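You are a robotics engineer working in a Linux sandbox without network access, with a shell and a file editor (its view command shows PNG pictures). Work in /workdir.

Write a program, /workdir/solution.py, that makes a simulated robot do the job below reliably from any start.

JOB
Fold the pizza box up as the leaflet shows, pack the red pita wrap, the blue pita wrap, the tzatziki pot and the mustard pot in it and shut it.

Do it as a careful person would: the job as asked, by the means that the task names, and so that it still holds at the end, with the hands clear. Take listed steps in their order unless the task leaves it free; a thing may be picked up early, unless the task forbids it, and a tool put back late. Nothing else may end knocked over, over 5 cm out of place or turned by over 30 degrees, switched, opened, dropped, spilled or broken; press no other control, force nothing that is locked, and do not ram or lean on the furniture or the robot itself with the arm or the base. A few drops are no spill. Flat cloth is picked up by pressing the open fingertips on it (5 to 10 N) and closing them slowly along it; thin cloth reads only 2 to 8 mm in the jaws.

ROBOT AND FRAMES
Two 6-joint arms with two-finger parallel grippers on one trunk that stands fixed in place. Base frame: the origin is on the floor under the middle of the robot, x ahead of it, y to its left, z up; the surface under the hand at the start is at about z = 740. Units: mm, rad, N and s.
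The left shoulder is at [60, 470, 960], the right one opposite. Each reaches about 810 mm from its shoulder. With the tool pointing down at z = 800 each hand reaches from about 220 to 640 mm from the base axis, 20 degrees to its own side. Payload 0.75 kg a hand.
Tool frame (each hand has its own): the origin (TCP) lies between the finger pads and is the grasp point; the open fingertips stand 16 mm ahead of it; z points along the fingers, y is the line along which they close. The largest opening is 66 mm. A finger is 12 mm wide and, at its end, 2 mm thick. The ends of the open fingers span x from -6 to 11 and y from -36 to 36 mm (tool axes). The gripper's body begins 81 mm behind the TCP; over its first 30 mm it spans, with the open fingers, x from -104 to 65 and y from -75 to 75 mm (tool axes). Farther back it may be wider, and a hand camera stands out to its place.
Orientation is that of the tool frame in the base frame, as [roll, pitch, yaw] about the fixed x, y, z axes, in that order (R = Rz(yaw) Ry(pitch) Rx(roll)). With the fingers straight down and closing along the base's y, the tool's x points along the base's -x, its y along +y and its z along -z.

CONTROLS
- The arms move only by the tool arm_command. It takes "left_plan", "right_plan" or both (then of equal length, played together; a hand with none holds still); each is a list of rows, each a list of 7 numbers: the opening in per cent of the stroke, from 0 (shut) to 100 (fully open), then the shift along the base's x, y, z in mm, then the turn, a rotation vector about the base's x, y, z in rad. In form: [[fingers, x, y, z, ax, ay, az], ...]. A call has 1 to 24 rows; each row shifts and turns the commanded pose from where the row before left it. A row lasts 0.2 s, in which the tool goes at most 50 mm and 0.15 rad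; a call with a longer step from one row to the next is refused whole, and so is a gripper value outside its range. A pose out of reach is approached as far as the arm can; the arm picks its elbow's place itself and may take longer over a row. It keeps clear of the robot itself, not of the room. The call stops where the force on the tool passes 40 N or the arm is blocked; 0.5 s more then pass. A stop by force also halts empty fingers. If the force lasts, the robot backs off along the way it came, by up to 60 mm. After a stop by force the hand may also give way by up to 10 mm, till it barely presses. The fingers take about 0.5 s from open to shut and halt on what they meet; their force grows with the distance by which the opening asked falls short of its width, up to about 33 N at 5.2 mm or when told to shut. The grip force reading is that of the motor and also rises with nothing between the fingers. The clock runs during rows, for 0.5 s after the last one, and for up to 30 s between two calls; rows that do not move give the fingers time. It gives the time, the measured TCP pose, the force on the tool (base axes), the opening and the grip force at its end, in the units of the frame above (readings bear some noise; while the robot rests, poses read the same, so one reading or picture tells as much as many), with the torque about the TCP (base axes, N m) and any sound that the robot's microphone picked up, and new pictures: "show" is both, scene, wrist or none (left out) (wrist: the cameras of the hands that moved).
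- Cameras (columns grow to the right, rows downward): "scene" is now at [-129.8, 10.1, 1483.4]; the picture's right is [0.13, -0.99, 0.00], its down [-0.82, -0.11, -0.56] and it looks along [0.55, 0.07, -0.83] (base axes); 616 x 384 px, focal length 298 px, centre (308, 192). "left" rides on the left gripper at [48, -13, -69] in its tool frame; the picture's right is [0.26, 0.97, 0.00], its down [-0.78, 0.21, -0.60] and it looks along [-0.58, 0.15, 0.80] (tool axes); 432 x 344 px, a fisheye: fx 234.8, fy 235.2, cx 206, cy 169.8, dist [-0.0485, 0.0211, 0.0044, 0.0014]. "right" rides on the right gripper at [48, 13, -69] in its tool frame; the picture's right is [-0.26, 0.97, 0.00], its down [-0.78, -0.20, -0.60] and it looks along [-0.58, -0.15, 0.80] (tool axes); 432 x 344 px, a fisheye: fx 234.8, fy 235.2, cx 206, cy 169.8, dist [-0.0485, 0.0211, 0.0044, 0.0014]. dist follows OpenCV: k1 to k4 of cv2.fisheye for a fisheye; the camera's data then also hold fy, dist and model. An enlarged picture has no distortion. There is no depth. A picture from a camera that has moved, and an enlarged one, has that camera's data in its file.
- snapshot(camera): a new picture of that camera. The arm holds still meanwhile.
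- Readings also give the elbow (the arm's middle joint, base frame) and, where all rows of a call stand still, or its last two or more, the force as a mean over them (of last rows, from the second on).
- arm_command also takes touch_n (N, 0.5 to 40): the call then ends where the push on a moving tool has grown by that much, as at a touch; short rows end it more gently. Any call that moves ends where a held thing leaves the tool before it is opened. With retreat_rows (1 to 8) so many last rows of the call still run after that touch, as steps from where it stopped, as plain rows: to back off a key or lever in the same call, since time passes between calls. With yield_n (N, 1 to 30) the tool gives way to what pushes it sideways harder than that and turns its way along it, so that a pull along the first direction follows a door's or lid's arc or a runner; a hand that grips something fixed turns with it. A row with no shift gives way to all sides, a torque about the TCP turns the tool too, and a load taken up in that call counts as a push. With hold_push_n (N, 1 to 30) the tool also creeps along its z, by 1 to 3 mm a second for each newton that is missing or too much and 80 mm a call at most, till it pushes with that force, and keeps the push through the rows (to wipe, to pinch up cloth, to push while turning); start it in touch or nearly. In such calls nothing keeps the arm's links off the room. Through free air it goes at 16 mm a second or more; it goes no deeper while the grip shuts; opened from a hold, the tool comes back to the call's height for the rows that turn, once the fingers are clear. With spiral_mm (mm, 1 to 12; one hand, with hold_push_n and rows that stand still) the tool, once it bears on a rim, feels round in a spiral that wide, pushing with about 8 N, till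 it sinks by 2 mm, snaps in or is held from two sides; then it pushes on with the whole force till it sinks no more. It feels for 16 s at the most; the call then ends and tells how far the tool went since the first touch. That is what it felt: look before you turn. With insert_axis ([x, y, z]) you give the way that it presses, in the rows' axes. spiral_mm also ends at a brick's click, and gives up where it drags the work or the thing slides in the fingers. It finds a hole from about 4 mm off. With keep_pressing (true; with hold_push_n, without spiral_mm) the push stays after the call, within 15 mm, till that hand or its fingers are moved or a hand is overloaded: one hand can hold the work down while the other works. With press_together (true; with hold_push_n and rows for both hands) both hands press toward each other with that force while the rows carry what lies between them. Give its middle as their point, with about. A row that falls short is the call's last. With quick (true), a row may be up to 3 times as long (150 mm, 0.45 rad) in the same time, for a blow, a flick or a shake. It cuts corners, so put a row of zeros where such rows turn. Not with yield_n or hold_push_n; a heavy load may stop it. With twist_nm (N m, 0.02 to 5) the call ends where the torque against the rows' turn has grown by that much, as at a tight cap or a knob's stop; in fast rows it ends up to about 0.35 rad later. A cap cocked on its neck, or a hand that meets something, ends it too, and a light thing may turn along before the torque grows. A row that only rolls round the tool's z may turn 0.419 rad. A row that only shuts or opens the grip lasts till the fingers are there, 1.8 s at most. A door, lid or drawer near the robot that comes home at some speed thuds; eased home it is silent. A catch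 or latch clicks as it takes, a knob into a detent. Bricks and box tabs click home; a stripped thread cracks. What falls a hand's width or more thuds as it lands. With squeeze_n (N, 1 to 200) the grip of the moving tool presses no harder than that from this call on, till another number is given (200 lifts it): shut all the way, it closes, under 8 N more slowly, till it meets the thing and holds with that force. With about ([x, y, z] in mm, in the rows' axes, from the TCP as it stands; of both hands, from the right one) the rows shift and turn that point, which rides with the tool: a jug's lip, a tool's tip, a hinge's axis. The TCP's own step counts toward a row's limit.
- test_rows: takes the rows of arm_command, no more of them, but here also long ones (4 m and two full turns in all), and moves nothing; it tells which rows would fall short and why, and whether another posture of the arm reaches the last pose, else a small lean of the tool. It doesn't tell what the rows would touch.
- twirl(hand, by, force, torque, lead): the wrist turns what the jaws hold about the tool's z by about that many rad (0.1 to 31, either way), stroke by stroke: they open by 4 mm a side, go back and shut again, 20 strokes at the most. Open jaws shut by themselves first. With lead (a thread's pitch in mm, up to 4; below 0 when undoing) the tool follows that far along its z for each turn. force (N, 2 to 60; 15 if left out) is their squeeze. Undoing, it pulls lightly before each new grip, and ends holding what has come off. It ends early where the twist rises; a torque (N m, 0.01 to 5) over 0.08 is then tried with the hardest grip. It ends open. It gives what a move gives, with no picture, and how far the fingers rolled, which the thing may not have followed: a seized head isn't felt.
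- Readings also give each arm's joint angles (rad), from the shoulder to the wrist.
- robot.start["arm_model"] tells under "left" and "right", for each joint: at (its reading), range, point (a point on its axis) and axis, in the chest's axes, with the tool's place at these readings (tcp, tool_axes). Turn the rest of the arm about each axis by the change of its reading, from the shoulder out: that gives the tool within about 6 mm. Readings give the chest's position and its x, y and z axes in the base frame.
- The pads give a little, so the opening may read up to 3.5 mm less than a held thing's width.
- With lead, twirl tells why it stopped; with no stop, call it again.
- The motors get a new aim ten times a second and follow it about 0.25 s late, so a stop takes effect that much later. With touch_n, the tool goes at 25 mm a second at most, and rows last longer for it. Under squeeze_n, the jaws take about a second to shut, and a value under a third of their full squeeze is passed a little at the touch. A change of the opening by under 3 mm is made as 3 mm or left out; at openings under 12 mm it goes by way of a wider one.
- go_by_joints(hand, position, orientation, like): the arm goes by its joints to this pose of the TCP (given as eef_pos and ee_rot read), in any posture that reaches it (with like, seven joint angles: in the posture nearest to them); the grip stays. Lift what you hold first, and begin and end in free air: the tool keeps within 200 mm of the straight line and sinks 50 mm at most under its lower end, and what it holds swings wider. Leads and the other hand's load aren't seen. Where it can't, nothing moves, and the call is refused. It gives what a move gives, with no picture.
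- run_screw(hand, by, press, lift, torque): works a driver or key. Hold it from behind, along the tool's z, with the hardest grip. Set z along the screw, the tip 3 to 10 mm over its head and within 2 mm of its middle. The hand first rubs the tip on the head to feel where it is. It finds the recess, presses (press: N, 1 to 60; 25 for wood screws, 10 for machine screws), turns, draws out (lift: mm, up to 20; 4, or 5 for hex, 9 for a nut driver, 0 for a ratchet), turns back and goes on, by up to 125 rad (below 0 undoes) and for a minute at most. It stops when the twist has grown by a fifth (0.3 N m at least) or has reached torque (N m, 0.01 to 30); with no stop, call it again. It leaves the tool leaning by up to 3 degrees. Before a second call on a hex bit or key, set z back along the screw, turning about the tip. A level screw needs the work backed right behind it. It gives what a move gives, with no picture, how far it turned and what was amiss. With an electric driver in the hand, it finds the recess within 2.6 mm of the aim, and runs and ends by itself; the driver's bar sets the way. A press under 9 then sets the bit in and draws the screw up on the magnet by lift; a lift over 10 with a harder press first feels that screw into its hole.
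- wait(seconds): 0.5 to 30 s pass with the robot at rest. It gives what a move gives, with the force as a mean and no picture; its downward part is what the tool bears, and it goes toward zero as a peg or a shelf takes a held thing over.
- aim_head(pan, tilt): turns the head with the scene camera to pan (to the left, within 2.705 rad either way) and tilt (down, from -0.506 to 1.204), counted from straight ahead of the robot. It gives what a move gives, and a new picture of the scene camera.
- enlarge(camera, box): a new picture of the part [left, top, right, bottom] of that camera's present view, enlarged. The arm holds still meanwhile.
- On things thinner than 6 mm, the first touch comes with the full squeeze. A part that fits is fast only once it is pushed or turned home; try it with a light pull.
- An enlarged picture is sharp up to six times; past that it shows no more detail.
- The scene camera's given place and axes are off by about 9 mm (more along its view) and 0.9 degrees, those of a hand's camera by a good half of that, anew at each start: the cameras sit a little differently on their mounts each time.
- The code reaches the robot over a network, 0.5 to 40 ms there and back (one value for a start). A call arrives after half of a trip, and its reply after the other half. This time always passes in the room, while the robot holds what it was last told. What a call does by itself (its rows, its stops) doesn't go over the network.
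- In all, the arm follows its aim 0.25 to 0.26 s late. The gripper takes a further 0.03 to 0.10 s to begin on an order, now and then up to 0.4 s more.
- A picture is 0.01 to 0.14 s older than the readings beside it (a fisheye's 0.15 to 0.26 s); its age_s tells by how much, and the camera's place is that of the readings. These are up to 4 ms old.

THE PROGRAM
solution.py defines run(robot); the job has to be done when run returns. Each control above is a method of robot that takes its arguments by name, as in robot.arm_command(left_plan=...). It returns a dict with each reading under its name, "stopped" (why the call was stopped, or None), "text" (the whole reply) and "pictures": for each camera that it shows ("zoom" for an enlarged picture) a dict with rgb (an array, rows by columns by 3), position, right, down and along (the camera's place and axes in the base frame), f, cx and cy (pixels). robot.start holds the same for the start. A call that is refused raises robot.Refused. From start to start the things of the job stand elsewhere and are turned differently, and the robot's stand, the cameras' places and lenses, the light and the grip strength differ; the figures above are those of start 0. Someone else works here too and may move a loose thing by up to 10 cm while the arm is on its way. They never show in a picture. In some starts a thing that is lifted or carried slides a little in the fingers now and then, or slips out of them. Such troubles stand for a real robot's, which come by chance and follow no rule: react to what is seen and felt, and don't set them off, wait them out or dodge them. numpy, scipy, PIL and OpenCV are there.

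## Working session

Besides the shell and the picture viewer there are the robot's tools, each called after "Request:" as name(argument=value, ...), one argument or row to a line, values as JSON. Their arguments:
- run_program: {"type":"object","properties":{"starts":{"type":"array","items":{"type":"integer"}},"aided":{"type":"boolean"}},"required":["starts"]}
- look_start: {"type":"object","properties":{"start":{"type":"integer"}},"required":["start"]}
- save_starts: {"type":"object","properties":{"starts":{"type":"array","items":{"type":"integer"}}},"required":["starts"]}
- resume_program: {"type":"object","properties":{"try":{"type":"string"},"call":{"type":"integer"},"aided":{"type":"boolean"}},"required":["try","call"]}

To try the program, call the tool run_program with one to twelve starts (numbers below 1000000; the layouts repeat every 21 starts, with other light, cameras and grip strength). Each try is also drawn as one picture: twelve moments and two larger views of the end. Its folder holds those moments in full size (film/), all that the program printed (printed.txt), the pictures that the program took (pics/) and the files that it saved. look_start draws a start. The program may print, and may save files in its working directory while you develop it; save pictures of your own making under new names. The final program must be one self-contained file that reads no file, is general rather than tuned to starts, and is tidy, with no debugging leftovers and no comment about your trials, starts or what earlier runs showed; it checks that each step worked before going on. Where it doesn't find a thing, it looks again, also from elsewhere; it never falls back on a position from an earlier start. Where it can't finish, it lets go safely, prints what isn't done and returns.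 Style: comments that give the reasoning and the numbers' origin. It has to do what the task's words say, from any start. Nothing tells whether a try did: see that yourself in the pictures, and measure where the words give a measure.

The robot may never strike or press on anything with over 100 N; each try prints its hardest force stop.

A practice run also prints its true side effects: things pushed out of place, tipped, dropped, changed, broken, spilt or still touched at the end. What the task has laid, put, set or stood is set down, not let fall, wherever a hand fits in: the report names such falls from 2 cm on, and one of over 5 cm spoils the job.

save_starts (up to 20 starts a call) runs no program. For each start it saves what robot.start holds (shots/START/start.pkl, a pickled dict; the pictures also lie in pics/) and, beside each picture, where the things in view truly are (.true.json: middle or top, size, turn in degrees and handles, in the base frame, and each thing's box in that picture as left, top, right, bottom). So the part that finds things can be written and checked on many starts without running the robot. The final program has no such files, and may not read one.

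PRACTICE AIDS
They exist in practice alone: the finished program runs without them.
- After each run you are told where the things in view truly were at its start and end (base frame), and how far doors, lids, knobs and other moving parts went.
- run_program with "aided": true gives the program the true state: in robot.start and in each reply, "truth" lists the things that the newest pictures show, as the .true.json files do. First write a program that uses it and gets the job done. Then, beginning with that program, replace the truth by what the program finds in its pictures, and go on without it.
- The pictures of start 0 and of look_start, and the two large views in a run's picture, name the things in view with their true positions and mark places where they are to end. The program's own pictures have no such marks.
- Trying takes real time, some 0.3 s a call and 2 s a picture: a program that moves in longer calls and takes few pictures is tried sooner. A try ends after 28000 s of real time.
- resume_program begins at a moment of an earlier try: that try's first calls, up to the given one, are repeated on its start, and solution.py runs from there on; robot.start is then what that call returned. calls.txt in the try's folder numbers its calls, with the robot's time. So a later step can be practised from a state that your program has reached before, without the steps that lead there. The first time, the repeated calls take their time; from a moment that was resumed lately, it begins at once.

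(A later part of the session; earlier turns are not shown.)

Request:
run_program(
  starts=[115,116,117,118,119,120,121,122,123,124],
)

```text
start 115: the program ran to its end; ended at 1321 s after 735 calls; force stops 1, the hardest at 40 N; side effects: none; picture: runs/093_start115/film.png
truly, at the start (base frame, mm): pizza box middle [408.0, 85.0, 741.0], turned -170.0 degrees; red pita wrap middle [602.0, 453.0, 757.0], turned 82.0 degrees; pizza box inside top [408.0, 83.0, 743.0], turned -170.0 degrees; blue pita wrap middle [431.0, -432.0, 757.0], turned -120.0 degrees; tzatziki pot middle [712.0, 215.0, 756.0], turned 75.0 degrees; mustard pot middle [306.0, -360.0, 756.0], turned -164.0 degrees; pizza box right lid wing middle [338.0, -192.0, 741.0], turned to 0.0 degrees (shut 90.0, open 0.0); pizza box right front ear middle [261.0, 194.0, 741.0], turned to -0.0 degrees (shut 90.0, open 0.0); pizza box right back ear middle [306.0, -66.0, 741.0], turned to 0.0 degrees (shut 90.0, open 0.0); pizza box front wall middle [385.0, 214.0, 741.0], turned to -0.0 degrees (shut 90.0, open 0.0); pizza box right side middle [283.0, 63.0, 741.0], turned to 0.0 degrees (shut 90.0, open 0.0); pizza box wall top middle [380.0, 242.0, 741.0], turned to 0.0 degrees (shut 90.0, open 0.0); pizza box lid middle [452.0, -169.0, 741.0], turned to 0.0 degrees (shut 90.0, open 0.0); pizza box inner wall middle [376.0, 269.0, 741.0], turned to 0.0 degrees (shut 90.0, open 0.0); pizza box back wall middle [430.0, -44.0, 741.0], turned to -0.0 degrees (shut 90.0, open 0.0); pizza box lid flap middle [473.0, -288.0, 741.0], turned to 0.0 degrees (shut 90.0, open 0.0)
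truly, at the end (base frame, mm): pizza box middle [409.0, 92.0, 741.0], turned 178.0 degrees; red pita wrap middle [463.0, 92.0, 760.0], turned -1.0 degrees; blue pita wrap middle [357.0, 93.0, 760.0], turned 178.0 degrees; tzatziki pot middle [412.0, 134.0, 759.0], turned -34.0 degrees; light bulb middle [200.0, 670.0, 1060.0], turned 90.0 degrees; light bulb middle [120.0, 670.0, 1060.0], turned 90.0 degrees; pizza box wall top middle [412.0, 196.0, 791.0], turned to 87.6 degrees (shut 90.0, open 0.0); pizza box front wall middle [412.0, 199.0, 766.0], turned to 89.4 degrees (shut 90.0, open 0.0); pizza box inner wall middle [412.0, 192.0, 767.0], turned to 91.6 degrees (shut 90.0, open 0.0); pizza box lid flap middle [412.0, 187.0, 764.0], turned to 85.5 degrees (shut 90.0, open 0.0); battery charger middle [370.0, 880.0, 839.0], turned -180.0 degrees; pizza box right side middle [308.0, 95.0, 766.0], turned to 89.8 degrees (shut 90.0, open 0.0)
truly, parts that move: pizza box right lid wing turns from 90 (shut) to 0 (open) degrees: 0 at the start, 0 to 172 on the way, 102.2 at the end; pizza box right front ear turns from 90 (shut) to 0 (open) degrees: -0 at the start, -73 to 123.9 on the way, 89.6 at the end; pizza box right back ear turns from 90 (shut) to 0 (open) degrees: 0 at the start, -72.9 to 148.2 on the way, 89.4 at the end; pizza box front wall turns from 90 (shut) to 0 (open) degrees: -0 at the start, -0.2 to 90.6 on the way, 89.4 at the end; pizza box right side turns from 90 (shut) to 0 (open) degrees: 0 at the start, 0 to 159.1 on the way, 89.8 at the end; pizza box wall top turns from 90 (shut) to 0 (open) degrees: 0 at the start, -0.1 to 97.6 on the way, 87.6 at the end; pizza box lid turns from 90 (shut) to 0 (open) degrees: 0 at the start, -1.9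 to 94.3 on the way, 94.3 at the end; pizza box inner wall turns from 90 (shut) to 0 (open) degrees: 0 at the start, -0.2 to 109.7 on the way, 91.6 at the end
roll the front wall over: stopped in row 2 (left hand): the force on the tool passed its limit at 40 N (the readings are from after the stop); the commanded pose is now the measured one

start 116: the program ran to its end; ended at 1698 s after 956 calls; force stops 8, the hardest at 48 N; side effects: none; picture: runs/093_start116/film.png
truly, at the start (base frame, mm): pizza box middle [415.0, 114.0, 741.0], turned 170.0 degrees; red pita wrap middle [405.0, 453.0, 757.0], turned 175.0 degrees; pizza box inside top [414.0, 112.0, 743.0], turned 170.0 degrees; blue pita wrap middle [395.0, -460.0, 757.0], turned 44.0 degrees; tzatziki pot middle [618.0, 305.0, 756.0], turned -23.0 degrees; mustard pot middle [651.0, -441.0, 756.0], turned 7.0 degrees; pizza box lid middle [371.0, -139.0, 741.0], turned to 0.0 degrees (shut 90.0, open 0.0); pizza box right lid wing middle [256.0, -123.0, 741.0], turned to 0.0 degrees (shut 90.0, open 0.0); pizza box back wall middle [393.0, -15.0, 741.0], turned to -0.0 degrees (shut 90.0, open 0.0); pizza box lid flap middle [351.0, -259.0, 741.0], turned to 0.0 degrees (shut 90.0, open 0.0); pizza box right back ear middle [268.0, 7.0, 741.0], turned to 0.0 degrees (shut 90.0, open 0.0); pizza box left lid wing middle [485.0, -162.0, 741.0], turned to 0.0 degrees (shut 90.0, open 0.0); pizza box left back ear middle [517.0, -36.0, 741.0], turned to 0.0 degrees (shut 90.0, open 0.0); pizza box right side middle [290.0, 135.0, 741.0], turned to 0.0 degrees (shut 90.0, open 0.0); pizza box right front ear middle [313.0, 266.0, 741.0], turned to -0.0 degrees (shut 90.0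, open 0.0); pizza box front wall middle [437.0, 244.0, 741.0], turned to -0.0 degrees (shut 90.0, open 0.0)
truly, at the end (base frame, mm): pizza box middle [418.0, 84.0, 741.0], turned -179.0 degrees; red pita wrap middle [473.0, 79.0, 760.0], turned 2.0 degrees; pizza box inside top [418.0, 83.0, 743.0], turned -179.0 degrees; blue pita wrap middle [365.0, 77.0, 760.0], turned 1.0 degrees; tzatziki pot middle [423.0, 125.0, 759.0], turned 78.0 degrees; mustard pot middle [425.0, 37.0, 759.0], turned -68.0 degrees; pizza box lid flap middle [426.0, -275.0, 798.0], turned to 71.4 degrees (shut 90.0, open 0.0); pizza box wall top middle [416.0, 188.0, 791.0], turned to 79.7 degrees (shut 90.0, open 0.0); pizza box right lid wing middle [331.0, -174.0, 783.0], turned to 102.4 degrees (shut 90.0, open 0.0); pizza box front wall middle [416.0, 191.0, 766.0], turned to 89.5 degrees (shut 90.0, open 0.0); pizza box inner wall middle [416.0, 184.0, 768.0], turned to 99.3 degrees (shut 90.0, open 0.0); pizza box lid middle [424.0, -171.0, 764.0], turned to -2.2 degrees (shut 90.0, open 0.0); pizza box left lid wing middle [517.0, -170.0, 783.0], turned to 101.7 degrees (shut 90.0, open 0.0); battery charger middle [370.0, 880.0, 839.0], turned -180.0 degrees; pizza box right side middle [316.0, 82.0, 766.0], turned to 89.1 degrees (shut 90.0, open 0.0)
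truly, parts that move: pizza box lid turns from 90 (shut) to 0 (open) degrees: 0 at the start, -3 to 1.6 on the way, -2.2 at the end; pizza box right lid wing turns from 90 (shut) to 0 (open) degrees: 0 at the start, 0 to 172 on the way, 102.4 at the end; pizza box back wall turns from 90 (shut) to 0 (open) degrees: -0 at the start, -0.4 to 91.6 on the way, 10.1 at the end; pizza box lid flap turns from 90 (shut) to 0 (open) degrees: 0 at the start, 0 to 122.7 on the way, 71.4 at the end; pizza box right back ear turns from 90 (shut) to 0 (open) degrees: 0 at the start, -75.1 to 146.6 on the way, 85.6 at the end; pizza box left lid wing turns from 90 (shut) to 0 (open) degrees: 0 at the start, 0 to 171.8 on the way, 101.7 at the end; pizza box left back ear turns from 90 (shut) to 0 (open) degrees: 0 at the start, -78.9 to 151.1 on the way, 88.1 at the end; pizza box right side turns from 90 (shut) to 0 (open) degrees: 0 at the start, 0 to 159.8 on the way, 89.1 at the end
pack the blue pita wrap: the right hand cannot reach [545. 472. 833.]
shut the lid: stopped in row 2 (right hand): the force on the tool passed its limit at 40 N (the readings are from after the stop); the commanded pose is now the measured one
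shut the lid: stopped in row 2 (right hand): the force on the tool passed its limit at 40 N (the readings are from after the stop); the commanded pose is now the measured one
shut the lid: stopped in row 2 (right hand): the force on the tool passed its limit at 48 N (the readings are from after the stop); the commanded pose is now the measured one
shut the lid: stopped in row 2 (right hand): the force on the tool passed its limit at 43 N (the readings are from after the stop); the commanded pose is now the measured one
shut the lid: stopped in row 2 (right hand): the force on the tool passed its limit at 42 N (the readings are from after the stop); the commanded pose is now the measured one
shut the lid: stopped in row 4 (right hand): the force on the tool passed its limit at 40 N (the readings are from after the stop); the commanded pose is now the measured one
shut the lid: stopped in row 2 (right hand): the force on the tool passed its limit at 41 N (the readings are from after the stop); the commanded pose is now the measured one
shut the lid: stopped in row 4 (right hand): the force on the tool passed its limit at 40 N (the readings are from after the stop); the commanded pose is now the measured one
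Not done: shut the lid

start 117: the program ran to its end; ended at 1295 s after 729 calls; force stops 0; side effects: none; picture: runs/093_start117/film.png
truly, at the start (base frame, mm): pizza box middle [438.0, 43.0, 741.0], turned -177.0 degrees; red pita wrap middle [658.0, 428.0, 757.0], turned 61.0 degrees; pizza box inside top [438.0, 42.0, 743.0], turned -177.0 degrees; blue pita wrap middle [367.0, -406.0, 757.0], turned -104.0 degrees; tzatziki pot middle [384.0, 376.0, 756.0], turned 172.0 degrees; mustard pot middle [596.0, -436.0, 756.0], turned 27.0 degrees; pizza box front wall middle [430.0, 175.0, 741.0], turned to -0.0 degrees (shut 90.0, open 0.0); pizza box wall top middle [429.0, 202.0, 741.0], turned to 0.0 degrees (shut 90.0, open 0.0); pizza box inner wall middle [427.0, 230.0, 741.0], turned to 0.0 degrees (shut 90.0, open 0.0); pizza box right front ear middle [304.0, 168.0, 741.0], turned to -0.0 degrees (shut 90.0, open 0.0); pizza box right side middle [312.0, 36.0, 741.0], turned to 0.0 degrees (shut 90.0, open 0.0); pizza box left front ear middle [556.0, 183.0, 741.0], turned to -0.0 degrees (shut 90.0, open 0.0); pizza box right back ear middle [320.0, -94.0, 741.0], turned to 0.0 degrees (shut 90.0, open 0.0); pizza box right lid wing middle [337.0, -224.0, 741.0], turned to 0.0 degrees (shut 90.0, open 0.0); pizza box left side middle [564.0, 51.0, 741.0], turned to 0.0 degrees (shut 90.0, open 0.0); pizza box lid middle [453.0, -213.0, 741.0], turned to 0.0 degrees (shut 90.0, open 0.0)
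truly, at the end (base frame, mm): pizza box middle [413.0, 90.0, 741.0], turned 178.0 degrees; red pita wrap middle [468.0, 91.0, 760.0], turned -3.0 degrees; blue pita wrap middle [362.0, 90.0, 760.0], turned 178.0 degrees; tzatziki pot middle [415.0, 129.0, 759.0], turned -93.0 degrees; light bulb middle [200.0, 720.0, 1060.0], turned 90.0 degrees; pizza box wall top middle [417.0, 194.0, 791.0], turned to 88.0 degrees (shut 90.0, open 0.0); pizza box front wall middle [417.0, 197.0, 766.0], turned to 89.4 degrees (shut 90.0, open 0.0); pizza box inner wall middle [417.0, 190.0, 767.0], turned to 91.2 degrees (shut 90.0, open 0.0); pizza box lid flap middle [417.0, 186.0, 764.0], turned to 85.5 degrees (shut 90.0, open 0.0); pizza box right side middle [312.0, 94.0, 766.0], turned to 89.9 degrees (shut 90.0, open 0.0); pizza box right lid wing middle [320.0, 89.0, 768.0], turned to 102.0 degrees (shut 90.0, open 0.0)
truly, parts that move: pizza box front wall turns from 90 (shut) to 0 (open) degrees: -0 at the start, -0.2 to 90.6 on the way, 89.4 at the end; pizza box wall top turns from 90 (shut) to 0 (open) degrees: 0 at the start, -0.8 to 97 on the way, 88 at the end; pizza box inner wall turns from 90 (shut) to 0 (open) degrees: 0 at the start, -0.1 to 109.7 on the way, 91.2 at the end; pizza box right front ear turns from 90 (shut) to 0 (open) degrees: -0 at the start, -73.2 to 129.2 on the way, 89.6 at the end; pizza box right side turns from 90 (shut) to 0 (open) degrees: 0 at the start, 0 to 159.2 on the way, 89.9 at the end; pizza box left front ear turns from 90 (shut) to 0 (open) degrees: -0 at the start, -78.9 to 138.5 on the way, 89.6 at the end; pizza box right back ear turns from 90 (shut) to 0 (open) degrees: 0 at the start, -73.2 to 148.8 on the way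, 89.4 at the end; pizza box right lid wing turns from 90 (shut) to 0 (open) degrees: 0 at the start, 0 to 172 on the way, 102 at the end

start 118: the program ran to its end; ended at 1344 s after 755 calls; force stops 0; side effects: none; picture: runs/093_start118/film.png
truly, at the start (base frame, mm): pizza box middle [449.0, 230.0, 741.0], turned 162.0 degrees; red pita wrap middle [610.0, 482.0, 757.0], turned 23.0 degrees; pizza box inside top [449.0, 228.0, 743.0], turned 162.0 degrees; blue pita wrap middle [562.0, -295.0, 757.0], turned -140.0 degrees; tzatziki pot middle [309.0, 533.0, 756.0], turned 174.0 degrees; mustard pot middle [367.0, -238.0, 756.0], turned 73.0 degrees; pizza box lid middle [371.0, -15.0, 741.0], turned to 0.0 degrees (shut 90.0, open 0.0); pizza box right front ear middle [369.0, 395.0, 741.0], turned to -0.0 degrees (shut 90.0, open 0.0); pizza box lid flap middle [334.0, -131.0, 741.0], turned to 0.0 degrees (shut 90.0, open 0.0); pizza box right lid wing middle [259.0, 17.0, 741.0], turned to 0.0 degrees (shut 90.0, open 0.0); pizza box left lid wing middle [481.0, -54.0, 741.0], turned to 0.0 degrees (shut 90.0, open 0.0); pizza box inner wall middle [506.0, 408.0, 741.0], turned to 0.0 degrees (shut 90.0, open 0.0); pizza box wall top middle [498.0, 382.0, 741.0], turned to 0.0 degrees (shut 90.0, open 0.0); pizza box front wall middle [489.0, 355.0, 741.0], turned to -0.0 degrees (shut 90.0, open 0.0); pizza box back wall middle [409.0, 105.0, 741.0], turned to -0.0 degrees (shut 90.0, open 0.0); pizza box right side middle [329.0, 268.0, 741.0], turned to 0.0 degrees (shut 90.0, open 0.0)
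truly, at the end (base frame, mm): pizza box middle [415.0, 92.0, 741.0], turned 177.0 degrees; tzatziki pot middle [420.0, 131.0, 759.0], turned -126.0 degrees; light bulb middle [200.0, 770.0, 1060.0], turned 90.0 degrees; pizza box wall top middle [421.0, 196.0, 791.0], turned to 88.0 degrees (shut 90.0, open 0.0); pizza box front wall middle [421.0, 199.0, 766.0], turned to 89.4 degrees (shut 90.0, open 0.0); pizza box inner wall middle [420.0, 192.0, 767.0], turned to 91.2 degrees (shut 90.0, open 0.0); pizza box lid flap middle [420.0, 187.0, 764.0], turned to 85.6 degrees (shut 90.0, open 0.0); pizza box right side middle [313.0, 98.0, 766.0], turned to 89.8 degrees (shut 90.0, open 0.0); pizza box right lid wing middle [322.0, 93.0, 768.0], turned to 101.9 degrees (shut 90.0, open 0.0)
truly, parts that move: pizza box lid turns from 90 (shut) to 0 (open) degrees: 0 at the start, -2.6 to 94.1 on the way, 94.1 at the end; pizza box right front ear turns from 90 (shut) to 0 (open) degrees: -0 at the start, -73.4 to 129.8 on the way, 89.6 at the end; pizza box lid flap turns from 90 (shut) to 0 (open) degrees: 0 at the start, 0 to 119.2 on the way, 85.6 at the end; pizza box right lid wing turns from 90 (shut) to 0 (open) degrees: 0 at the start, 0 to 172 on the way, 101.9 at the end; pizza box left lid wing turns from 90 (shut) to 0 (open) degrees: 0 at the start, 0 to 161 on the way, 95.2 at the end; pizza box inner wall turns from 90 (shut) to 0 (open) degrees: 0 at the start, 0 to 109.9 on the way, 91.2 at the end; pizza box wall top turns from 90 (shut) to 0 (open) degrees: 0 at the start, 0 to 97.4 on the way, 88 at the end; pizza box front wall turns from 90 (shut) to 0 (open) degrees: -0 at the start, -0.2 to 90.6 on the way, 89.4 at the end
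pack the red pita wrap: the red pita wrap is not under the hand

start 119: the program ran to its end; ended at 1495 s after 859 calls; force stops 0; side effects: none; picture: runs/093_start119/film.png
truly, at the start (base frame, mm): pizza box middle [428.0, 116.0, 741.0], turned 158.0 degrees; red pita wrap middle [392.0, 493.0, 757.0], turned -121.0 degrees; pizza box inside top [428.0, 114.0, 743.0], turned 158.0 degrees; blue pita wrap middle [531.0, -413.0, 757.0], turned -7.0 degrees; tzatziki pot middle [326.0, 352.0, 756.0], turned 31.0 degrees; mustard pot middle [417.0, -347.0, 756.0], turned 177.0 degrees; pizza box right side middle [311.0, 162.0, 741.0], turned to 0.0 degrees (shut 90.0, open 0.0); pizza box right front ear middle [360.0, 285.0, 741.0], turned to -0.0 degrees (shut 90.0, open 0.0); pizza box front wall middle [476.0, 238.0, 741.0], turned to -0.0 degrees (shut 90.0, open 0.0); pizza box wall top middle [487.0, 264.0, 741.0], turned to -0.0 degrees (shut 90.0, open 0.0); pizza box inner wall middle [497.0, 289.0, 741.0], turned to 0.0 degrees (shut 90.0, open 0.0); pizza box right back ear middle [263.0, 41.0, 741.0], turned to 0.0 degrees (shut 90.0, open 0.0); pizza box right lid wing middle [224.0, -84.0, 741.0], turned to 0.0 degrees (shut 90.0, open 0.0); pizza box lid middle [333.0, -123.0, 741.0], turned to 0.0 degrees (shut 90.0, open 0.0); pizza box back wall middle [380.0, -6.0, 741.0], turned to -0.0 degrees (shut 90.0, open 0.0); pizza box left side middle [545.0, 69.0, 741.0], turned to 0.0 degrees (shut 90.0, open 0.0)
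truly, at the end (base frame, mm): pizza box middle [405.0, 88.0, 741.0], turned 179.0 degrees; red pita wrap middle [461.0, 90.0, 760.0], turned 180.0 degrees; blue pita wrap middle [354.0, 89.0, 760.0], turned -1.0 degrees; tzatziki pot middle [410.0, 127.0, 759.0], turned -58.0 degrees; light bulb middle [200.0, 670.0, 1060.0], turned 90.0 degrees; light bulb middle [120.0, 670.0, 1060.0], turned 90.0 degrees; pizza box wall top middle [407.0, 192.0, 791.0], turned to 87.1 degrees (shut 90.0, open 0.0); pizza box front wall middle [407.0, 195.0, 766.0], turned to 89.4 degrees (shut 90.0, open 0.0); pizza box inner wall middle [407.0, 188.0, 767.0], turned to 92.0 degrees (shut 90.0, open 0.0); pizza box lid flap middle [407.0, 184.0, 764.0], turned to 85.5 degrees (shut 90.0, open 0.0); pizza box right side middle [304.0, 90.0, 766.0], turned to 89.6 degrees (shut 90.0, open 0.0); pizza box right lid wing middle [312.0, 86.0, 768.0], turned to 102.0 degrees (shut 90.0, open 0.0); pizza box lid middle [405.0, 81.0, 787.0], turned to 94.3 degrees (shut 90.0, open 0.0)
truly, parts that move: pizza box right side turns from 90 (shut) to 0 (open) degrees: 0 at the start, 0 to 159.8 on the way, 89.6 at the end; pizza box right front ear turns from 90 (shut) to 0 (open) degrees: -0 at the start, -75.2 to 132.8 on the way, 89.6 at the end; pizza box front wall turns from 90 (shut) to 0 (open) degrees: -0 at the start, -0.2 to 90.9 on the way, 89.4 at the end; pizza box wall top turns from 90 (shut) to 0 (open) degrees: -0 at the start, -0.9 to 97.1 on the way, 87.1 at the end; pizza box inner wall turns from 90 (shut) to 0 (open) degrees: 0 at the start, -0.2 to 109.7 on the way, 92 at the end; pizza box right back ear turns from 90 (shut) to 0 (open) degrees: 0 at the start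, -75.2 to 145.7 on the way, 89.4 at the end; pizza box right lid wing turns from 90 (shut) to 0 (open) degrees: 0 at the start, 0 to 172 on the way, 102 at the end; pizza box lid turns from 90 (shut) to 0 (open) degrees: 0 at the start, -2 to 94.3 on the way, 94.3 at the end

start 120: the program ran to its end; ended at 1340 s after 745 calls; force stops 0; side effects: none; picture: runs/093_start120/film.png
truly, at the start (base frame, mm): pizza box middle [387.0, 89.0, 741.0], turned -173.0 degrees; red pita wrap middle [630.0, 296.0, 757.0], turned -109.0 degrees; pizza box inside top [387.0, 87.0, 743.0], turned -173.0 degrees; blue pita wrap middle [484.0, -448.0, 757.0], turned -135.0 degrees; tzatziki pot middle [394.0, 420.0, 756.0], turned -174.0 degrees; mustard pot middle [276.0, -344.0, 756.0], turned 5.0 degrees; pizza box lid middle [418.0, -166.0, 741.0], turned to 0.0 degrees (shut 90.0, open 0.0); pizza box right lid wing middle [302.0, -184.0, 741.0], turned to 0.0 degrees (shut 90.0, open 0.0); pizza box back wall middle [402.0, -41.0, 741.0], turned to -0.0 degrees (shut 90.0, open 0.0); pizza box lid flap middle [432.0, -287.0, 741.0], turned to 0.0 degrees (shut 90.0, open 0.0); pizza box left lid wing middle [534.0, -156.0, 741.0], turned to 0.0 degrees (shut 90.0, open 0.0); pizza box right back ear middle [277.0, -56.0, 741.0], turned to 0.0 degrees (shut 90.0, open 0.0); pizza box front wall middle [371.0, 219.0, 741.0], turned to -0.0 degrees (shut 90.0, open 0.0); pizza box wall top middle [368.0, 247.0, 741.0], turned to 0.0 degrees (shut 90.0, open 0.0); pizza box inner wall middle [364.0, 274.0, 741.0], turned to 0.0 degrees (shut 90.0, open 0.0); pizza box left back ear middle [527.0, -26.0, 741.0], turned to 0.0 degrees (shut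 90.0, open 0.0)
truly, at the end (base frame, mm): pizza box middle [419.0, 96.0, 741.0], turned -180.0 degrees; red pita wrap middle [471.0, 97.0, 760.0], turned 1.0 degrees; blue pita wrap middle [369.0, 93.0, 760.0], turned -179.0 degrees; tzatziki pot middle [416.0, 139.0, 759.0], turned 98.0 degrees; mustard pot middle [424.0, 43.0, 759.0], turned -103.0 degrees; light bulb middle [150.0, 670.0, 1060.0], turned 90.0 degrees; pizza box wall top middle [418.0, 200.0, 791.0], turned to 85.9 degrees (shut 90.0, open 0.0); pizza box front wall middle [418.0, 203.0, 766.0], turned to 89.4 degrees (shut 90.0, open 0.0); pizza box inner wall middle [418.0, 196.0, 767.0], turned to 93.3 degrees (shut 90.0, open 0.0); pizza box lid flap middle [418.0, 192.0, 764.0], turned to 85.5 degrees (shut 90.0, open 0.0); leaflet middle [694.0, -286.0, 873.0], turned -93.0 degrees; battery charger middle [320.0, 880.0, 839.0], turned -180.0 degrees; pizza box right side middle [317.0, 96.0, 766.0], turned to 89.7 degrees (shut 90.0, open 0.0); pizza box right lid wing middle [326.0, 91.0, 768.0], turned to 101.8 degrees (shut 90.0, open 0.0); pizza box lid middle [419.0, 89.0, 787.0], turned to 94.3 degrees (shut 90.0, open 0.0)
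truly, parts that move: pizza box lid turns from 90 (shut) to 0 (open) degrees: 0 at the start, -2.1 to 94.3 on the way, 94.3 at the end; pizza box right lid wing turns from 90 (shut) to 0 (open) degrees: 0 at the start, 0 to 172 on the way, 101.8 at the end; pizza box back wall turns from 90 (shut) to 0 (open) degrees: -0 at the start, -0.3 to 91.4 on the way, 87.6 at the end; pizza box lid flap turns from 90 (shut) to 0 (open) degrees: 0 at the start, 0 to 122.7 on the way, 85.5 at the end; pizza box left lid wing turns from 90 (shut) to 0 (open) degrees: 0 at the start, 0 to 167.4 on the way, 99.3 at the end; pizza box right back ear turns from 90 (shut) to 0 (open) degrees: 0 at the start, -77.7 to 149.9 on the way, 89.4 at the end; pizza box front wall turns from 90 (shut) to 0 (open) degrees: -0 at the start, -0.2 to 90.6 on the way, 89.4 at the end; pizza box wall top turns from 90 (shut) to 0 (open) degrees: 0 at the start, -0.1 to 97.5 on the way, 85.9 at the end

start 121: the program ran to its end; ended at 1026 s after 566 calls; force stops 0; side effects: none; picture: runs/093_start121/film.png
truly, at the start (base frame, mm): pizza box middle [381.0, 103.0, 741.0], turned -164.0 degrees; red pita wrap middle [288.0, 561.0, 757.0], turned -142.0 degrees; pizza box inside top [381.0, 101.0, 743.0], turned -164.0 degrees; blue pita wrap middle [472.0, -403.0, 757.0], turned 158.0 degrees; tzatziki pot middle [270.0, 373.0, 756.0], turned -76.0 degrees; mustard pot middle [293.0, -365.0, 756.0], turned -3.0 degrees; pizza box wall top middle [337.0, 256.0, 741.0], turned to 0.0 degrees (shut 90.0, open 0.0); pizza box inner wall middle [329.0, 282.0, 741.0], turned to 0.0 degrees (shut 90.0, open 0.0); pizza box front wall middle [344.0, 229.0, 741.0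], turned to -0.0 degrees (shut 90.0, open 0.0); pizza box left front ear middle [465.0, 265.0, 741.0], turned to -0.0 degrees (shut 90.0, open 0.0); pizza box right back ear middle [296.0, -58.0, 741.0], turned to 0.0 degrees (shut 90.0, open 0.0); pizza box right lid wing middle [342.0, -180.0, 741.0], turned to 0.0 degrees (shut 90.0, open 0.0); pizza box back wall middle [418.0, -23.0, 741.0], turned to -0.0 degrees (shut 90.0, open 0.0); pizza box right front ear middle [223.0, 195.0, 741.0], turned to -0.0 degrees (shut 90.0, open 0.0); pizza box lid middle [453.0, -144.0, 741.0], turned to 0.0 degrees (shut 90.0, open 0.0); pizza box left side middle [502.0, 138.0, 741.0], turned to 0.0 degrees (shut 90.0, open 0.0)
truly, at the end (base frame, mm): pizza box middle [403.0, 145.0, 742.0], turned -180.0 degrees; red pita wrap middle [288.0, 561.0, 757.0], turned -142.0 degrees; pizza box inside top [403.0, 143.0, 743.0], turned -180.0 degrees; blue pita wrap middle [470.0, -411.0, 757.0], turned 90.0 degrees; tzatziki pot middle [290.0, 429.0, 756.0], turned 87.0 degrees; mustard pot middle [288.0, -396.0, 756.0], turned -3.0 degrees; pizza box wall top middle [403.0, 249.0, 792.0], turned to 70.3 degrees (shut 90.0, open 0.0); pizza box front wall middle [403.0, 252.0, 766.0], turned to 89.6 degrees (shut 90.0, open 0.0); pizza box inner wall middle [403.0, 244.0, 769.0], turned to 105.9 degrees (shut 90.0, open 0.0); pizza box lid flap middle [404.0, -234.0, 742.0], turned to 0.1 degrees (shut 90.0, open 0.0); light bulb middle [150.0, 720.0, 1060.0], turned 90.0 degrees; pizza box right side middle [301.0, 145.0, 766.0], turned to 90.1 degrees (shut 90.0, open 0.0); pizza box left side middle [504.0, 145.0, 766.0], turned to 90.1 degrees (shut 90.0, open 0.0);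 pizza box right lid wing middle [287.0, -116.0, 742.0], turned to 0.1 degrees (shut 90.0, open 0.0); pizza box lid middle [403.0, -112.0, 741.0], turned to 0.2 degrees (shut 90.0, open 0.0)
truly, parts that move: pizza box wall top turns from 90 (shut) to 0 (open) degrees: 0 at the start, -0.2 to 97.6 on the way, 70.3 at the end; pizza box inner wall turns from 90 (shut) to 0 (open) degrees: 0 at the start, -0.2 to 109.2 on the way, 105.9 at the end; pizza box front wall turns from 90 (shut) to 0 (open) degrees: -0 at the start, -0.2 to 90.6 on the way, 89.6 at the end; pizza box left front ear turns from 90 (shut) to 0 (open) degrees: -0 at the start, -78.9 to 135.9 on the way, 89.6 at the end; pizza box right back ear turns from 90 (shut) to 0 (open) degrees: 0 at the start, -74.4 to 147.3 on the way, 86.7 at the end; pizza box right lid wing turns from 90 (shut) to 0 (open) degrees: 0 at the start, 0 to 0.1 on the way, 0.1 at the end; pizza box back wall turns from 90 (shut) to 0 (open) degrees: -0 at the start, -0.8 to 0.4 on the way, -0.2 at the end; pizza box right front ear turns from 90 (shut) to 0 (open) degrees: -0 at the start, -74.5 to 128.4 on the way, 89.6 at the end
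latch the tabs: the tabs have not both clicked
latch the tabs: the tabs have not both clicked
latch the tabs: the tabs have not both clicked
latch the tabs: the tabs have not both clicked
latch the tabs: the tabs have not both clicked
latch the tabs: the tabs have not both clicked
latch the tabs: the tabs have not both clicked
latch the tabs: the tabs have not both clicked
Not done: latch the tabs, fold the back wall, lift the lid flap, lift the far wing, lift the near wing, fold the far wing, fold the near wing, fold the lid flap, lower the tray, pack the red pita wrap, pack the blue pita wrap, pack the tzatziki pot, pack the mustard pot, shut the lid

start 122: the program ran to its end; ended at 1740 s after 952 calls; force stops 0; side effects: none; picture: runs/093_start122/film.png
truly, at the start (base frame, mm): pizza box middle [408.0, 104.0, 741.0], turned 170.0 degrees; red pita wrap middle [550.0, 432.0, 757.0], turned -138.0 degrees; pizza box inside top [407.0, 103.0, 743.0], turned 170.0 degrees; blue pita wrap middle [521.0, -430.0, 757.0], turned -67.0 degrees; tzatziki pot middle [309.0, 378.0, 756.0], turned 58.0 degrees; mustard pot middle [335.0, -362.0, 756.0], turned -9.0 degrees; pizza box lid middle [365.0, -149.0, 741.0], turned to 0.0 degrees (shut 90.0, open 0.0); pizza box back wall middle [386.0, -25.0, 741.0], turned to -0.0 degrees (shut 90.0, open 0.0); pizza box right lid wing middle [249.0, -133.0, 741.0], turned to 0.0 degrees (shut 90.0, open 0.0); pizza box right back ear middle [262.0, -3.0, 741.0], turned to 0.0 degrees (shut 90.0, open 0.0); pizza box left lid wing middle [479.0, -172.0, 741.0], turned to 0.0 degrees (shut 90.0, open 0.0); pizza box front wall middle [430.0, 234.0, 741.0], turned to -0.0 degrees (shut 90.0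, open 0.0); pizza box right front ear middle [305.0, 256.0, 741.0], turned to -0.0 degrees (shut 90.0, open 0.0); pizza box wall top middle [434.0, 261.0, 741.0], turned to -0.0 degrees (shut 90.0, open 0.0); pizza box left back ear middle [510.0, -46.0, 741.0], turned to 0.0 degrees (shut 90.0, open 0.0); pizza box lid flap middle [344.0, -269.0, 741.0], turned to 0.0 degrees (shut 90.0, open 0.0)
truly, at the end (base frame, mm): pizza box middle [411.0, 81.0, 741.0], turned -180.0 degrees; red pita wrap middle [468.0, 78.0, 760.0], turned 1.0 degrees; blue pita wrap middle [363.0, 77.0, 760.0], turned 0.0 degrees; tzatziki pot middle [410.0, 124.0, 759.0], turned -69.0 degrees; mustard pot middle [419.0, 29.0, 759.0], turned -123.0 degrees; light bulb middle [200.0, 670.0, 1060.0], turned 90.0 degrees; light bulb middle [120.0, 670.0, 1060.0], turned 90.0 degrees; pizza box wall top middle [410.0, 185.0, 791.0], turned to 86.6 degrees (shut 90.0, open 0.0); pizza box front wall middle [410.0, 188.0, 766.0], turned to 89.4 degrees (shut 90.0, open 0.0); pizza box inner wall middle [410.0, 181.0, 767.0], turned to 92.6 degrees (shut 90.0, open 0.0); pizza box lid flap middle [410.0, 176.0, 764.0], turned to 85.5 degrees (shut 90.0, open 0.0); battery charger middle [370.0, 880.0, 839.0], turned -180.0 degrees
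truly, parts that move: pizza box lid turns from 90 (shut) to 0 (open) degrees: 0 at the start, -2 to 94.3 on the way, 94.3 at the end; pizza box back wall turns from 90 (shut) to 0 (open) degrees: -0 at the start, -0.1 to 91.6 on the way, 87.6 at the end; pizza box right lid wing turns from 90 (shut) to 0 (open) degrees: 0 at the start, 0 to 172 on the way, 102 at the end; pizza box right back ear turns from 90 (shut) to 0 (open) degrees: 0 at the start, -67.9 to 148.1 on the way, 89.4 at the end; pizza box left lid wing turns from 90 (shut) to 0 (open) degrees: 0 at the start, 0 to 171.5 on the way, 101.5 at the end; pizza box front wall turns from 90 (shut) to 0 (open) degrees: -0 at the start, -0.2 to 90.6 on the way, 89.4 at the end; pizza box right front ear turns from 90 (shut) to 0 (open) degrees: -0 at the start, -68 to 130.5 on the way, 89.6 at the end; pizza box wall top turns from 90 (shut) to 0 (open) degrees: -0 at the start, -0.2 to 97.2 on the way, 86.6 at the end
lift the far wing: the far wing stands at only 2 degrees

start 123: the program ran to its end; ended at 1375 s after 764 calls; force stops 0; side effects: none; picture: runs/093_start123/film.png
truly, at the start (base frame, mm): pizza box middle [398.0, 43.0, 741.0], turned 161.0 degrees; red pita wrap middle [612.0, 402.0, 757.0], turned 76.0 degrees; pizza box inside top [397.0, 42.0, 743.0], turned 161.0 degrees; blue pita wrap middle [503.0, -300.0, 757.0], turned 105.0 degrees; tzatziki pot middle [462.0, 443.0, 756.0], turned -73.0 degrees; mustard pot middle [439.0, -424.0, 756.0], turned -36.0 degrees; pizza box right front ear middle [323.0, 210.0, 741.0], turned to -0.0 degrees (shut 90.0, open 0.0); pizza box wall top middle [450.0, 193.0, 741.0], turned to 0.0 degrees (shut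 90.0, open 0.0); pizza box front wall middle [441.0, 167.0, 741.0], turned to -0.0 degrees (shut 90.0, open 0.0); pizza box inner wall middle [459.0, 219.0, 741.0], turned to 0.0 degrees (shut 90.0, open 0.0); pizza box right side middle [278.0, 85.0, 741.0], turned to 0.0 degrees (shut 90.0, open 0.0); pizza box right lid wing middle [201.0, -164.0, 741.0], turned to 0.0 degrees (shut 90.0, open 0.0); pizza box right back ear middle [235.0, -38.0, 741.0], turned to 0.0 degrees (shut 90.0, open 0.0); pizza box lid middle [312.0, -199.0, 741.0], turned to 0.0 degrees (shut 90.0, open 0.0); pizza box back wall middle [354.0, -81.0, 741.0], turned to -0.0 degrees (shut 90.0, open 0.0); pizza box left front ear middle [560.0, 126.0, 741.0], turned to -0.0 degrees (shut 90.0, open 0.0)
truly, at the end (base frame, mm): pizza box middle [405.0, 85.0, 741.0], turned 178.0 degrees; red pita wrap middle [460.0, 84.0, 760.0], turned 177.0 degrees; blue pita wrap middle [354.0, 81.0, 760.0], turned -3.0 degrees; tzatziki pot middle [412.0, 126.0, 759.0], turned 29.0 degrees; light bulb middle [150.0, 720.0, 1060.0], turned 90.0 degrees; pizza box wall top middle [410.0, 189.0, 791.0], turned to 87.9 degrees (shut 90.0, open 0.0); pizza box front wall middle [410.0, 192.0, 766.0], turned to 89.4 degrees (shut 90.0, open 0.0); pizza box inner wall middle [410.0, 185.0, 767.0], turned to 91.2 degrees (shut 90.0, open 0.0); pizza box lid flap middle [409.0, 180.0, 764.0], turned to 85.7 degrees (shut 90.0, open 0.0); pizza box right side middle [304.0, 89.0, 766.0], turned to 89.7 degrees (shut 90.0, open 0.0); pizza box right lid wing middle [312.0, 85.0, 768.0], turned to 101.3 degrees (shut 90.0, open 0.0); pizza box lid middle [405.0, 78.0, 788.0], turned to 94.1 degrees (shut 90.0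, open 0.0)
truly, parts that move: pizza box right front ear turns from 90 (shut) to 0 (open) degrees: -0 at the start, -74 to 129.9 on the way, 89.6 at the end; pizza box wall top turns from 90 (shut) to 0 (open) degrees: 0 at the start, -0.4 to 97.5 on the way, 87.9 at the end; pizza box front wall turns from 90 (shut) to 0 (open) degrees: -0 at the start, -0.2 to 90.6 on the way, 89.4 at the end; pizza box inner wall turns from 90 (shut) to 0 (open) degrees: 0 at the start, -0.1 to 109.9 on the way, 91.2 at the end; pizza box right side turns from 90 (shut) to 0 (open) degrees: 0 at the start, 0 to 159.5 on the way, 89.7 at the end; pizza box right lid wing turns from 90 (shut) to 0 (open) degrees: 0 at the start, 0 to 171.2 on the way, 101.3 at the end; pizza box right back ear turns from 90 (shut) to 0 (open) degrees: 0 at the start, -74 to 145.7 on the way, 89.4 at the end; pizza box lid turns from 90 (shut) to 0 (open) degrees: 0 at the start, -1.9 to 94.1 on the way, 94.1 at the end

start 124: the program ran to its end; ended at 1376 s after 781 calls; force stops 0; side effects: none; picture: runs/093_start124/film.png
truly, at the start (base frame, mm): pizza box middle [435.0, 197.0, 741.0], turned 152.0 degrees; red pita wrap middle [514.0, 485.0, 757.0], turned 130.0 degrees; pizza box inside top [434.0, 196.0, 743.0], turned 152.0 degrees; blue pita wrap middle [682.0, -396.0, 757.0], turned 4.0 degrees; tzatziki pot middle [310.0, 435.0, 756.0], turned 20.0 degrees; mustard pot middle [315.0, -333.0, 756.0], turned -50.0 degrees; pizza box lid middle [315.0, -30.0, 741.0], turned to 0.0 degrees (shut 90.0, open 0.0); pizza box left lid wing middle [416.0, -87.0, 741.0], turned to 0.0 degrees (shut 90.0, open 0.0); pizza box lid flap middle [258.0, -138.0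, 741.0], turned to 0.0 degrees (shut 90.0, open 0.0); pizza box back wall middle [374.0, 81.0, 741.0], turned to -0.0 degrees (shut 90.0, open 0.0); pizza box left back ear middle [485.0, 23.0, 741.0], turned to 0.0 degrees (shut 90.0, open 0.0); pizza box right lid wing middle [210.0, 21.0, 741.0], turned to 0.0 degrees (shut 90.0, open 0.0); pizza box right side middle [323.0, 256.0, 741.0], turned to 0.0 degrees (shut 90.0, open 0.0); pizza box front wall middle [496.0, 313.0, 741.0], turned to -0.0 degrees (shut 90.0, open 0.0); pizza box right front ear middle [385.0, 373.0, 741.0], turned to -0.0 degrees (shut 90.0, open 0.0); pizza box right back ear middle [263.0, 141.0, 741.0], turned to 0.0 degrees (shut 90.0, open 0.0)
truly, at the end (base frame, mm): pizza box middle [417.0, 85.0, 741.0], turned 177.0 degrees; red pita wrap middle [470.0, 78.0, 760.0], turned -2.0 degrees; pizza box inside top [417.0, 83.0, 743.0], turned 177.0 degrees; blue pita wrap middle [366.0, 86.0, 760.0], turned 177.0 degrees; tzatziki pot middle [417.0, 126.0, 759.0], turned -68.0 degrees; mustard pot middle [419.0, 32.0, 759.0], turned -171.0 degrees; light bulb middle [200.0, 720.0, 1060.0], turned 90.0 degrees; light bulb middle [120.0, 720.0, 1060.0], turned 90.0 degrees; pizza box wall top middle [422.0, 188.0, 791.0], turned to 88.0 degrees (shut 90.0, open 0.0); pizza box front wall middle [422.0, 191.0, 766.0], turned to 89.4 degrees (shut 90.0, open 0.0); pizza box inner wall middle [422.0, 184.0, 767.0], turned to 91.1 degrees (shut 90.0, open 0.0); pizza box lid flap middle [422.0, 180.0, 764.0], turned to 85.7 degrees (shut 90.0, open 0.0); pizza box right side middle [315.0, 90.0, 766.0], turned to 89.6 degrees (shut 90.0, open 0.0); pizza box right lid wing middle [324.0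, 85.0, 768.0], turned to 102.1 degrees (shut 90.0, open 0.0)
truly, parts that move: pizza box lid turns from 90 (shut) to 0 (open) degrees: 0 at the start, -2.1 to 94.1 on the way, 94.1 at the end; pizza box left lid wing turns from 90 (shut) to 0 (open) degrees: 0 at the start, 0 to 169.3 on the way, 100.4 at the end; pizza box lid flap turns from 90 (shut) to 0 (open) degrees: 0 at the start, 0 to 123.6 on the way, 85.7 at the end; pizza box back wall turns from 90 (shut) to 0 (open) degrees: -0 at the start, -0.1 to 91.6 on the way, 87.8 at the end; pizza box left back ear turns from 90 (shut) to 0 (open) degrees: 0 at the start, -78.9 to 149.4 on the way, 89.4 at the end; pizza box right lid wing turns from 90 (shut) to 0 (open) degrees: 0 at the start, 0 to 172 on the way, 102.1 at the end; pizza box right side turns from 90 (shut) to 0 (open) degrees: 0 at the start, 0 to 159.9 on the way, 89.6 at the end; pizza box front wall turns from 90 (shut) to 0 (open) degrees: -0 at the start, -0.2 to 90.6 on the way, 89.4 at the end
pack the blue pita wrap: stopped in row 17 (right hand): the held thing left the tool; the commanded pose is now the measured one
```

```bash
cd /workdir; sed -n '/def raise_front/,/def tip_up/p' src/g_fold.py; cat runs/093_start121/calls.txt | sed -n '/./p' | awk 'NR>=300 && NR<=420' | grep -n -i "click\|heard" | head
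```

```text
    def raise_front(self):
        """Take the pried inner wall between the jaws and pull the front wall up by it."""
        arms = self.arms

        def scoop(y, z):
            return self.aim((0, y, z), axes(vec(0, -1, -1), vec(0, 1, -1)), 26, point=TIP + 13 * EY)

        def grip(wall, curl, gap):
            # The lower pad stays on the card while the jaws are open.
            R, t = placed('inner wall', {'front wall': wall, 'wall top': 0.4 * curl, 'inner wall': 0.6 * curl})
            point = TIP + EY * max(gap - CARD, 0) / 2
            return self.aim(R @ vec(0, 196, CARD / 2) + t, axes(-R[:, 1], -R[:, 2]), gap, point=point)

        self.settle_at(TRAY_PLACE)
        if self.angle('front wall') < 8:
            self.raise_edge('wall top', 5)
            self.settle_at(TRAY_PLACE)
        self.hold((0, -30), flipped=True)
        for side in ('near', 'far'):
            self.straighten_side(side)
        self.reach(left=lambda: scoop(222, 4))
        arms.go('left', scoop(199, 3.5), step=4)
        arms.go('left', scoop(199, 10), scoop(196, 18), grip(0, 45, 26), step=4)
        arms.go('left', *(grip(0, 45, gap) for gap in (20, 14, 8, 0, 0, 0)), step=4)
        note(arms, f'front grip {arms.gap("left")} {peek(self, "inner wall")}')  #D
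        arms.go('left', *(grip(wall, np.interp(wall, (0, 60, 94), (45, 20, 10)), 0) for wall in range(4, 95, 6)),
                step=6, swing=0.06)
        note(arms, f'front raised {arms.gap("left")} {arms.lag("left")} {peek(self, "front wall")}')  #D
        arms.wait(SETTING_TIME)
        arms.go('left', *(grip(wall, 10, 0) for wall in range(88, 55, -6)), *[Aim(gap=20)] * 3, step=6, swing=0.06)
        self.withdraw('left')
        self.expect({'front wall': 49, 'wall top': 10, 'inner wall': 20})
        self.read('front wall', low=0)
        if self.angle('front wall') < 35:
            self.read('front wall', 'wall top', low=0, high=60)
        self.confirm('front wall', 35)

    def roll_front(self):
        """Roll the inner wall over the ears with the leading finger, then pinch it home against the
        other finger, which stays outside the front wall."""
        arms = self.arms

        def at(wall, curl, gap=50, moment=0, off=0):
            # Two creases share the curl, and whichever gives first takes most of it. Only a push
            # close to them loads the wall top's enough more to make sure that it is that one.
            spot, top = np.interp(curl, (85, 110), (174, 198)), np.interp(curl, (13, 100, 150), (0, 70, 85))
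            angles = {'front wall': wall, 'wall top': top, 'inner wall': curl - top}
            R = tool((0, 1), (0, -1), np.interp(curl, (35, 90), (20, 0)))
            if gap is None:
                gap = 110 - (against('inner wall', angles, (0, spot), R, -1)[0] + R @ TIP)[1]
            return self.on('inner wall', angles, (0, spot), R, 1000 * moment / (spot - 155.7), -1, gap, off=off)

        def astride(gap, z, asked=None, force=0):
            return self.aim((0, 109 - gap / 2, z), tool((0, 1)), gap if asked is None else asked, -UP * force)

        if self.angle('wall top') > 30:
            # It has been begun before.
            if self.front_holds():
                return
            self.read('wall top', low=0, high=80)
        self.hold((0, -30), flipped=True)
        if self.angle('wall top') + self.angle('inner wall') > 60:
            ways = BY_FACE, BY_EDGE
            self.regain_front()
        else:
            ways = BY_EDGE,
            self.reach(left=lambda: at(53, 10, off=12))
            arms.go('left', *(at(53 + 37 * k, 10 + 20 * k, moment=0.12 * k) for k in np.linspace(0, 1, 9)), step=5)
            self.expect({'wall top': 52, 'inner wall': 22})
            arms.go('left', *(at(90, curl, moment=0.27) for curl in range(35, 86, 5)), step=3)
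            note(arms, f'creased {arms.lag("left")} {vec(arms.reply["left_wrist_force"])} {peek(self, "")}')  #D
            arms.go('left', *(at(90, curl, moment=0.25) for curl in range(90, 111, 4)), step=5)
        arms.go('left', *(at(90, curl, None, 0.13 if curl > 130 else 0.25)
                          for curl in (114, 120, 128, 136, 143, 150)), step=5)
        note(arms, f'rolled {arms.lag("left")} {peek(self, "")}')  #D
        for way in ways:
            arms.go('left', *(astride(gap, z) for gap, z in way[:3]), step=4)
            arms.go('left', *(astride(gap, z) for gap, z in way[3:]), *[astride(9, 11, 0)] * 4)
            note(arms, f'shut {arms.gap("left")} {self.where("left")} {peek(self, "")}')  #D
            if arms.gap('left') < 13:
                break
        self.expect({'wall top': 50, 'inner wall': 60})
        arms.wait(2)
        # In a new, light grip the pads slide down the wall and draw its tabs into their slots.
        arms.go('left', *[astride(9, 11, 15)] * 3, astride(9, 19, 15), step=3)
        note(arms, f'opened {arms.gap("left")} {self.where("left")} {peek(self, "")}')  #D
        arms.go('left', *[astride(9, 19, 0)] * 6, squeeze_n=10)
        note(arms, f'pinched {arms.gap("left")} {arms.reply["left_grip_force"]} {self.where("left")} {peek(self, "")}')  #D
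        arms.go('left', astride(9, 3.2, 0, 14), *[astride(9, 3.2, 0, 18)] * 3, step=2)
        note(arms, f'rubbed {arms.gap("left")} {self.where("left")} {vec(arms.reply["left_wrist_force"])} {peek(self, "")}')  #D
        arms.go('left', *[astride(9, 8, 46)] * 4, squeeze_n=200)
        arms.lift('left', 70)
        if not self.front_holds():
            raise Setback('the tabs do not catch')

    def regain_front(self):
        """Take up a front wall that is rolled in part. The outer finger stands it up while the leading
        one passes over the inner wall, and then comes down on that as the hand rights itself."""
        def at(wall, lean=45, off=0):
            R, gap = tool((0, 1), (0, -1), lean), 44 + 0.4 * lean
            aim = self.on('front wall', {'front wall': wall}, (0, 146), R, 0, 1, gap)
            return aim._replace(p=aim.p + box_frame(self.state)[0] @ EY * off)

        self.reach(left=lambda: at(51, off=40))
        self.arms.go('left', *map(at, range(51, 91, 3)), step=6)
        note(self.arms, f'stood {self.arms.lag("left")} {peek(self, "")}')  #D
        self.arms.go('left', *(at(90, lean) for lean in range(42, -1, -3)), step=6)
        note(self.arms, f'righted {self.arms.lag("left")} {peek(self, "")}')  #D

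    def front_holds(self):
        """Whether the tabs hold the rolled front wall up. Without them it springs back half way."""
        self.withdraw(*SIDE)
        self.read('front wall', low=30, high=95)
        if self.angle('front wall') < 78:
            return False
        self.fix(TRAY)
        return True

    def latch(self):
        """Press the rolled wall down, so that its two tabs are right home in the floor."""
        def at(z, force=0):
            return self.aim((0, 102.5, z), tool((1, 0)), 0, -UP * force)

        self.reach(left=lambda: at(62))
        self.arms.go('left', at(53), at(52, 14), *[at(51, 24)] * 3, step=3)
        note(self.arms, f'press {self.where("left")} {peek(self, "")}')  #D
        self.arms.lift('left', 40)
        self.arms.park('left')
        if self.arms.clicks < 2:
            raise Setback('the tabs have not both clicked')

    def on_front(self, tipped, force=0, off=0):
        """The left fingertips on the outside of the front wall of the tipped tray."""
        R, t = placed('floor', {'tray': tipped})
        return self.aim(R @ vec(0, 109.6 + off, 34) + t, tool((0, 1), (0, -1), 45), 0, -R[:, 1] * force)

    def tip_up(self):
```

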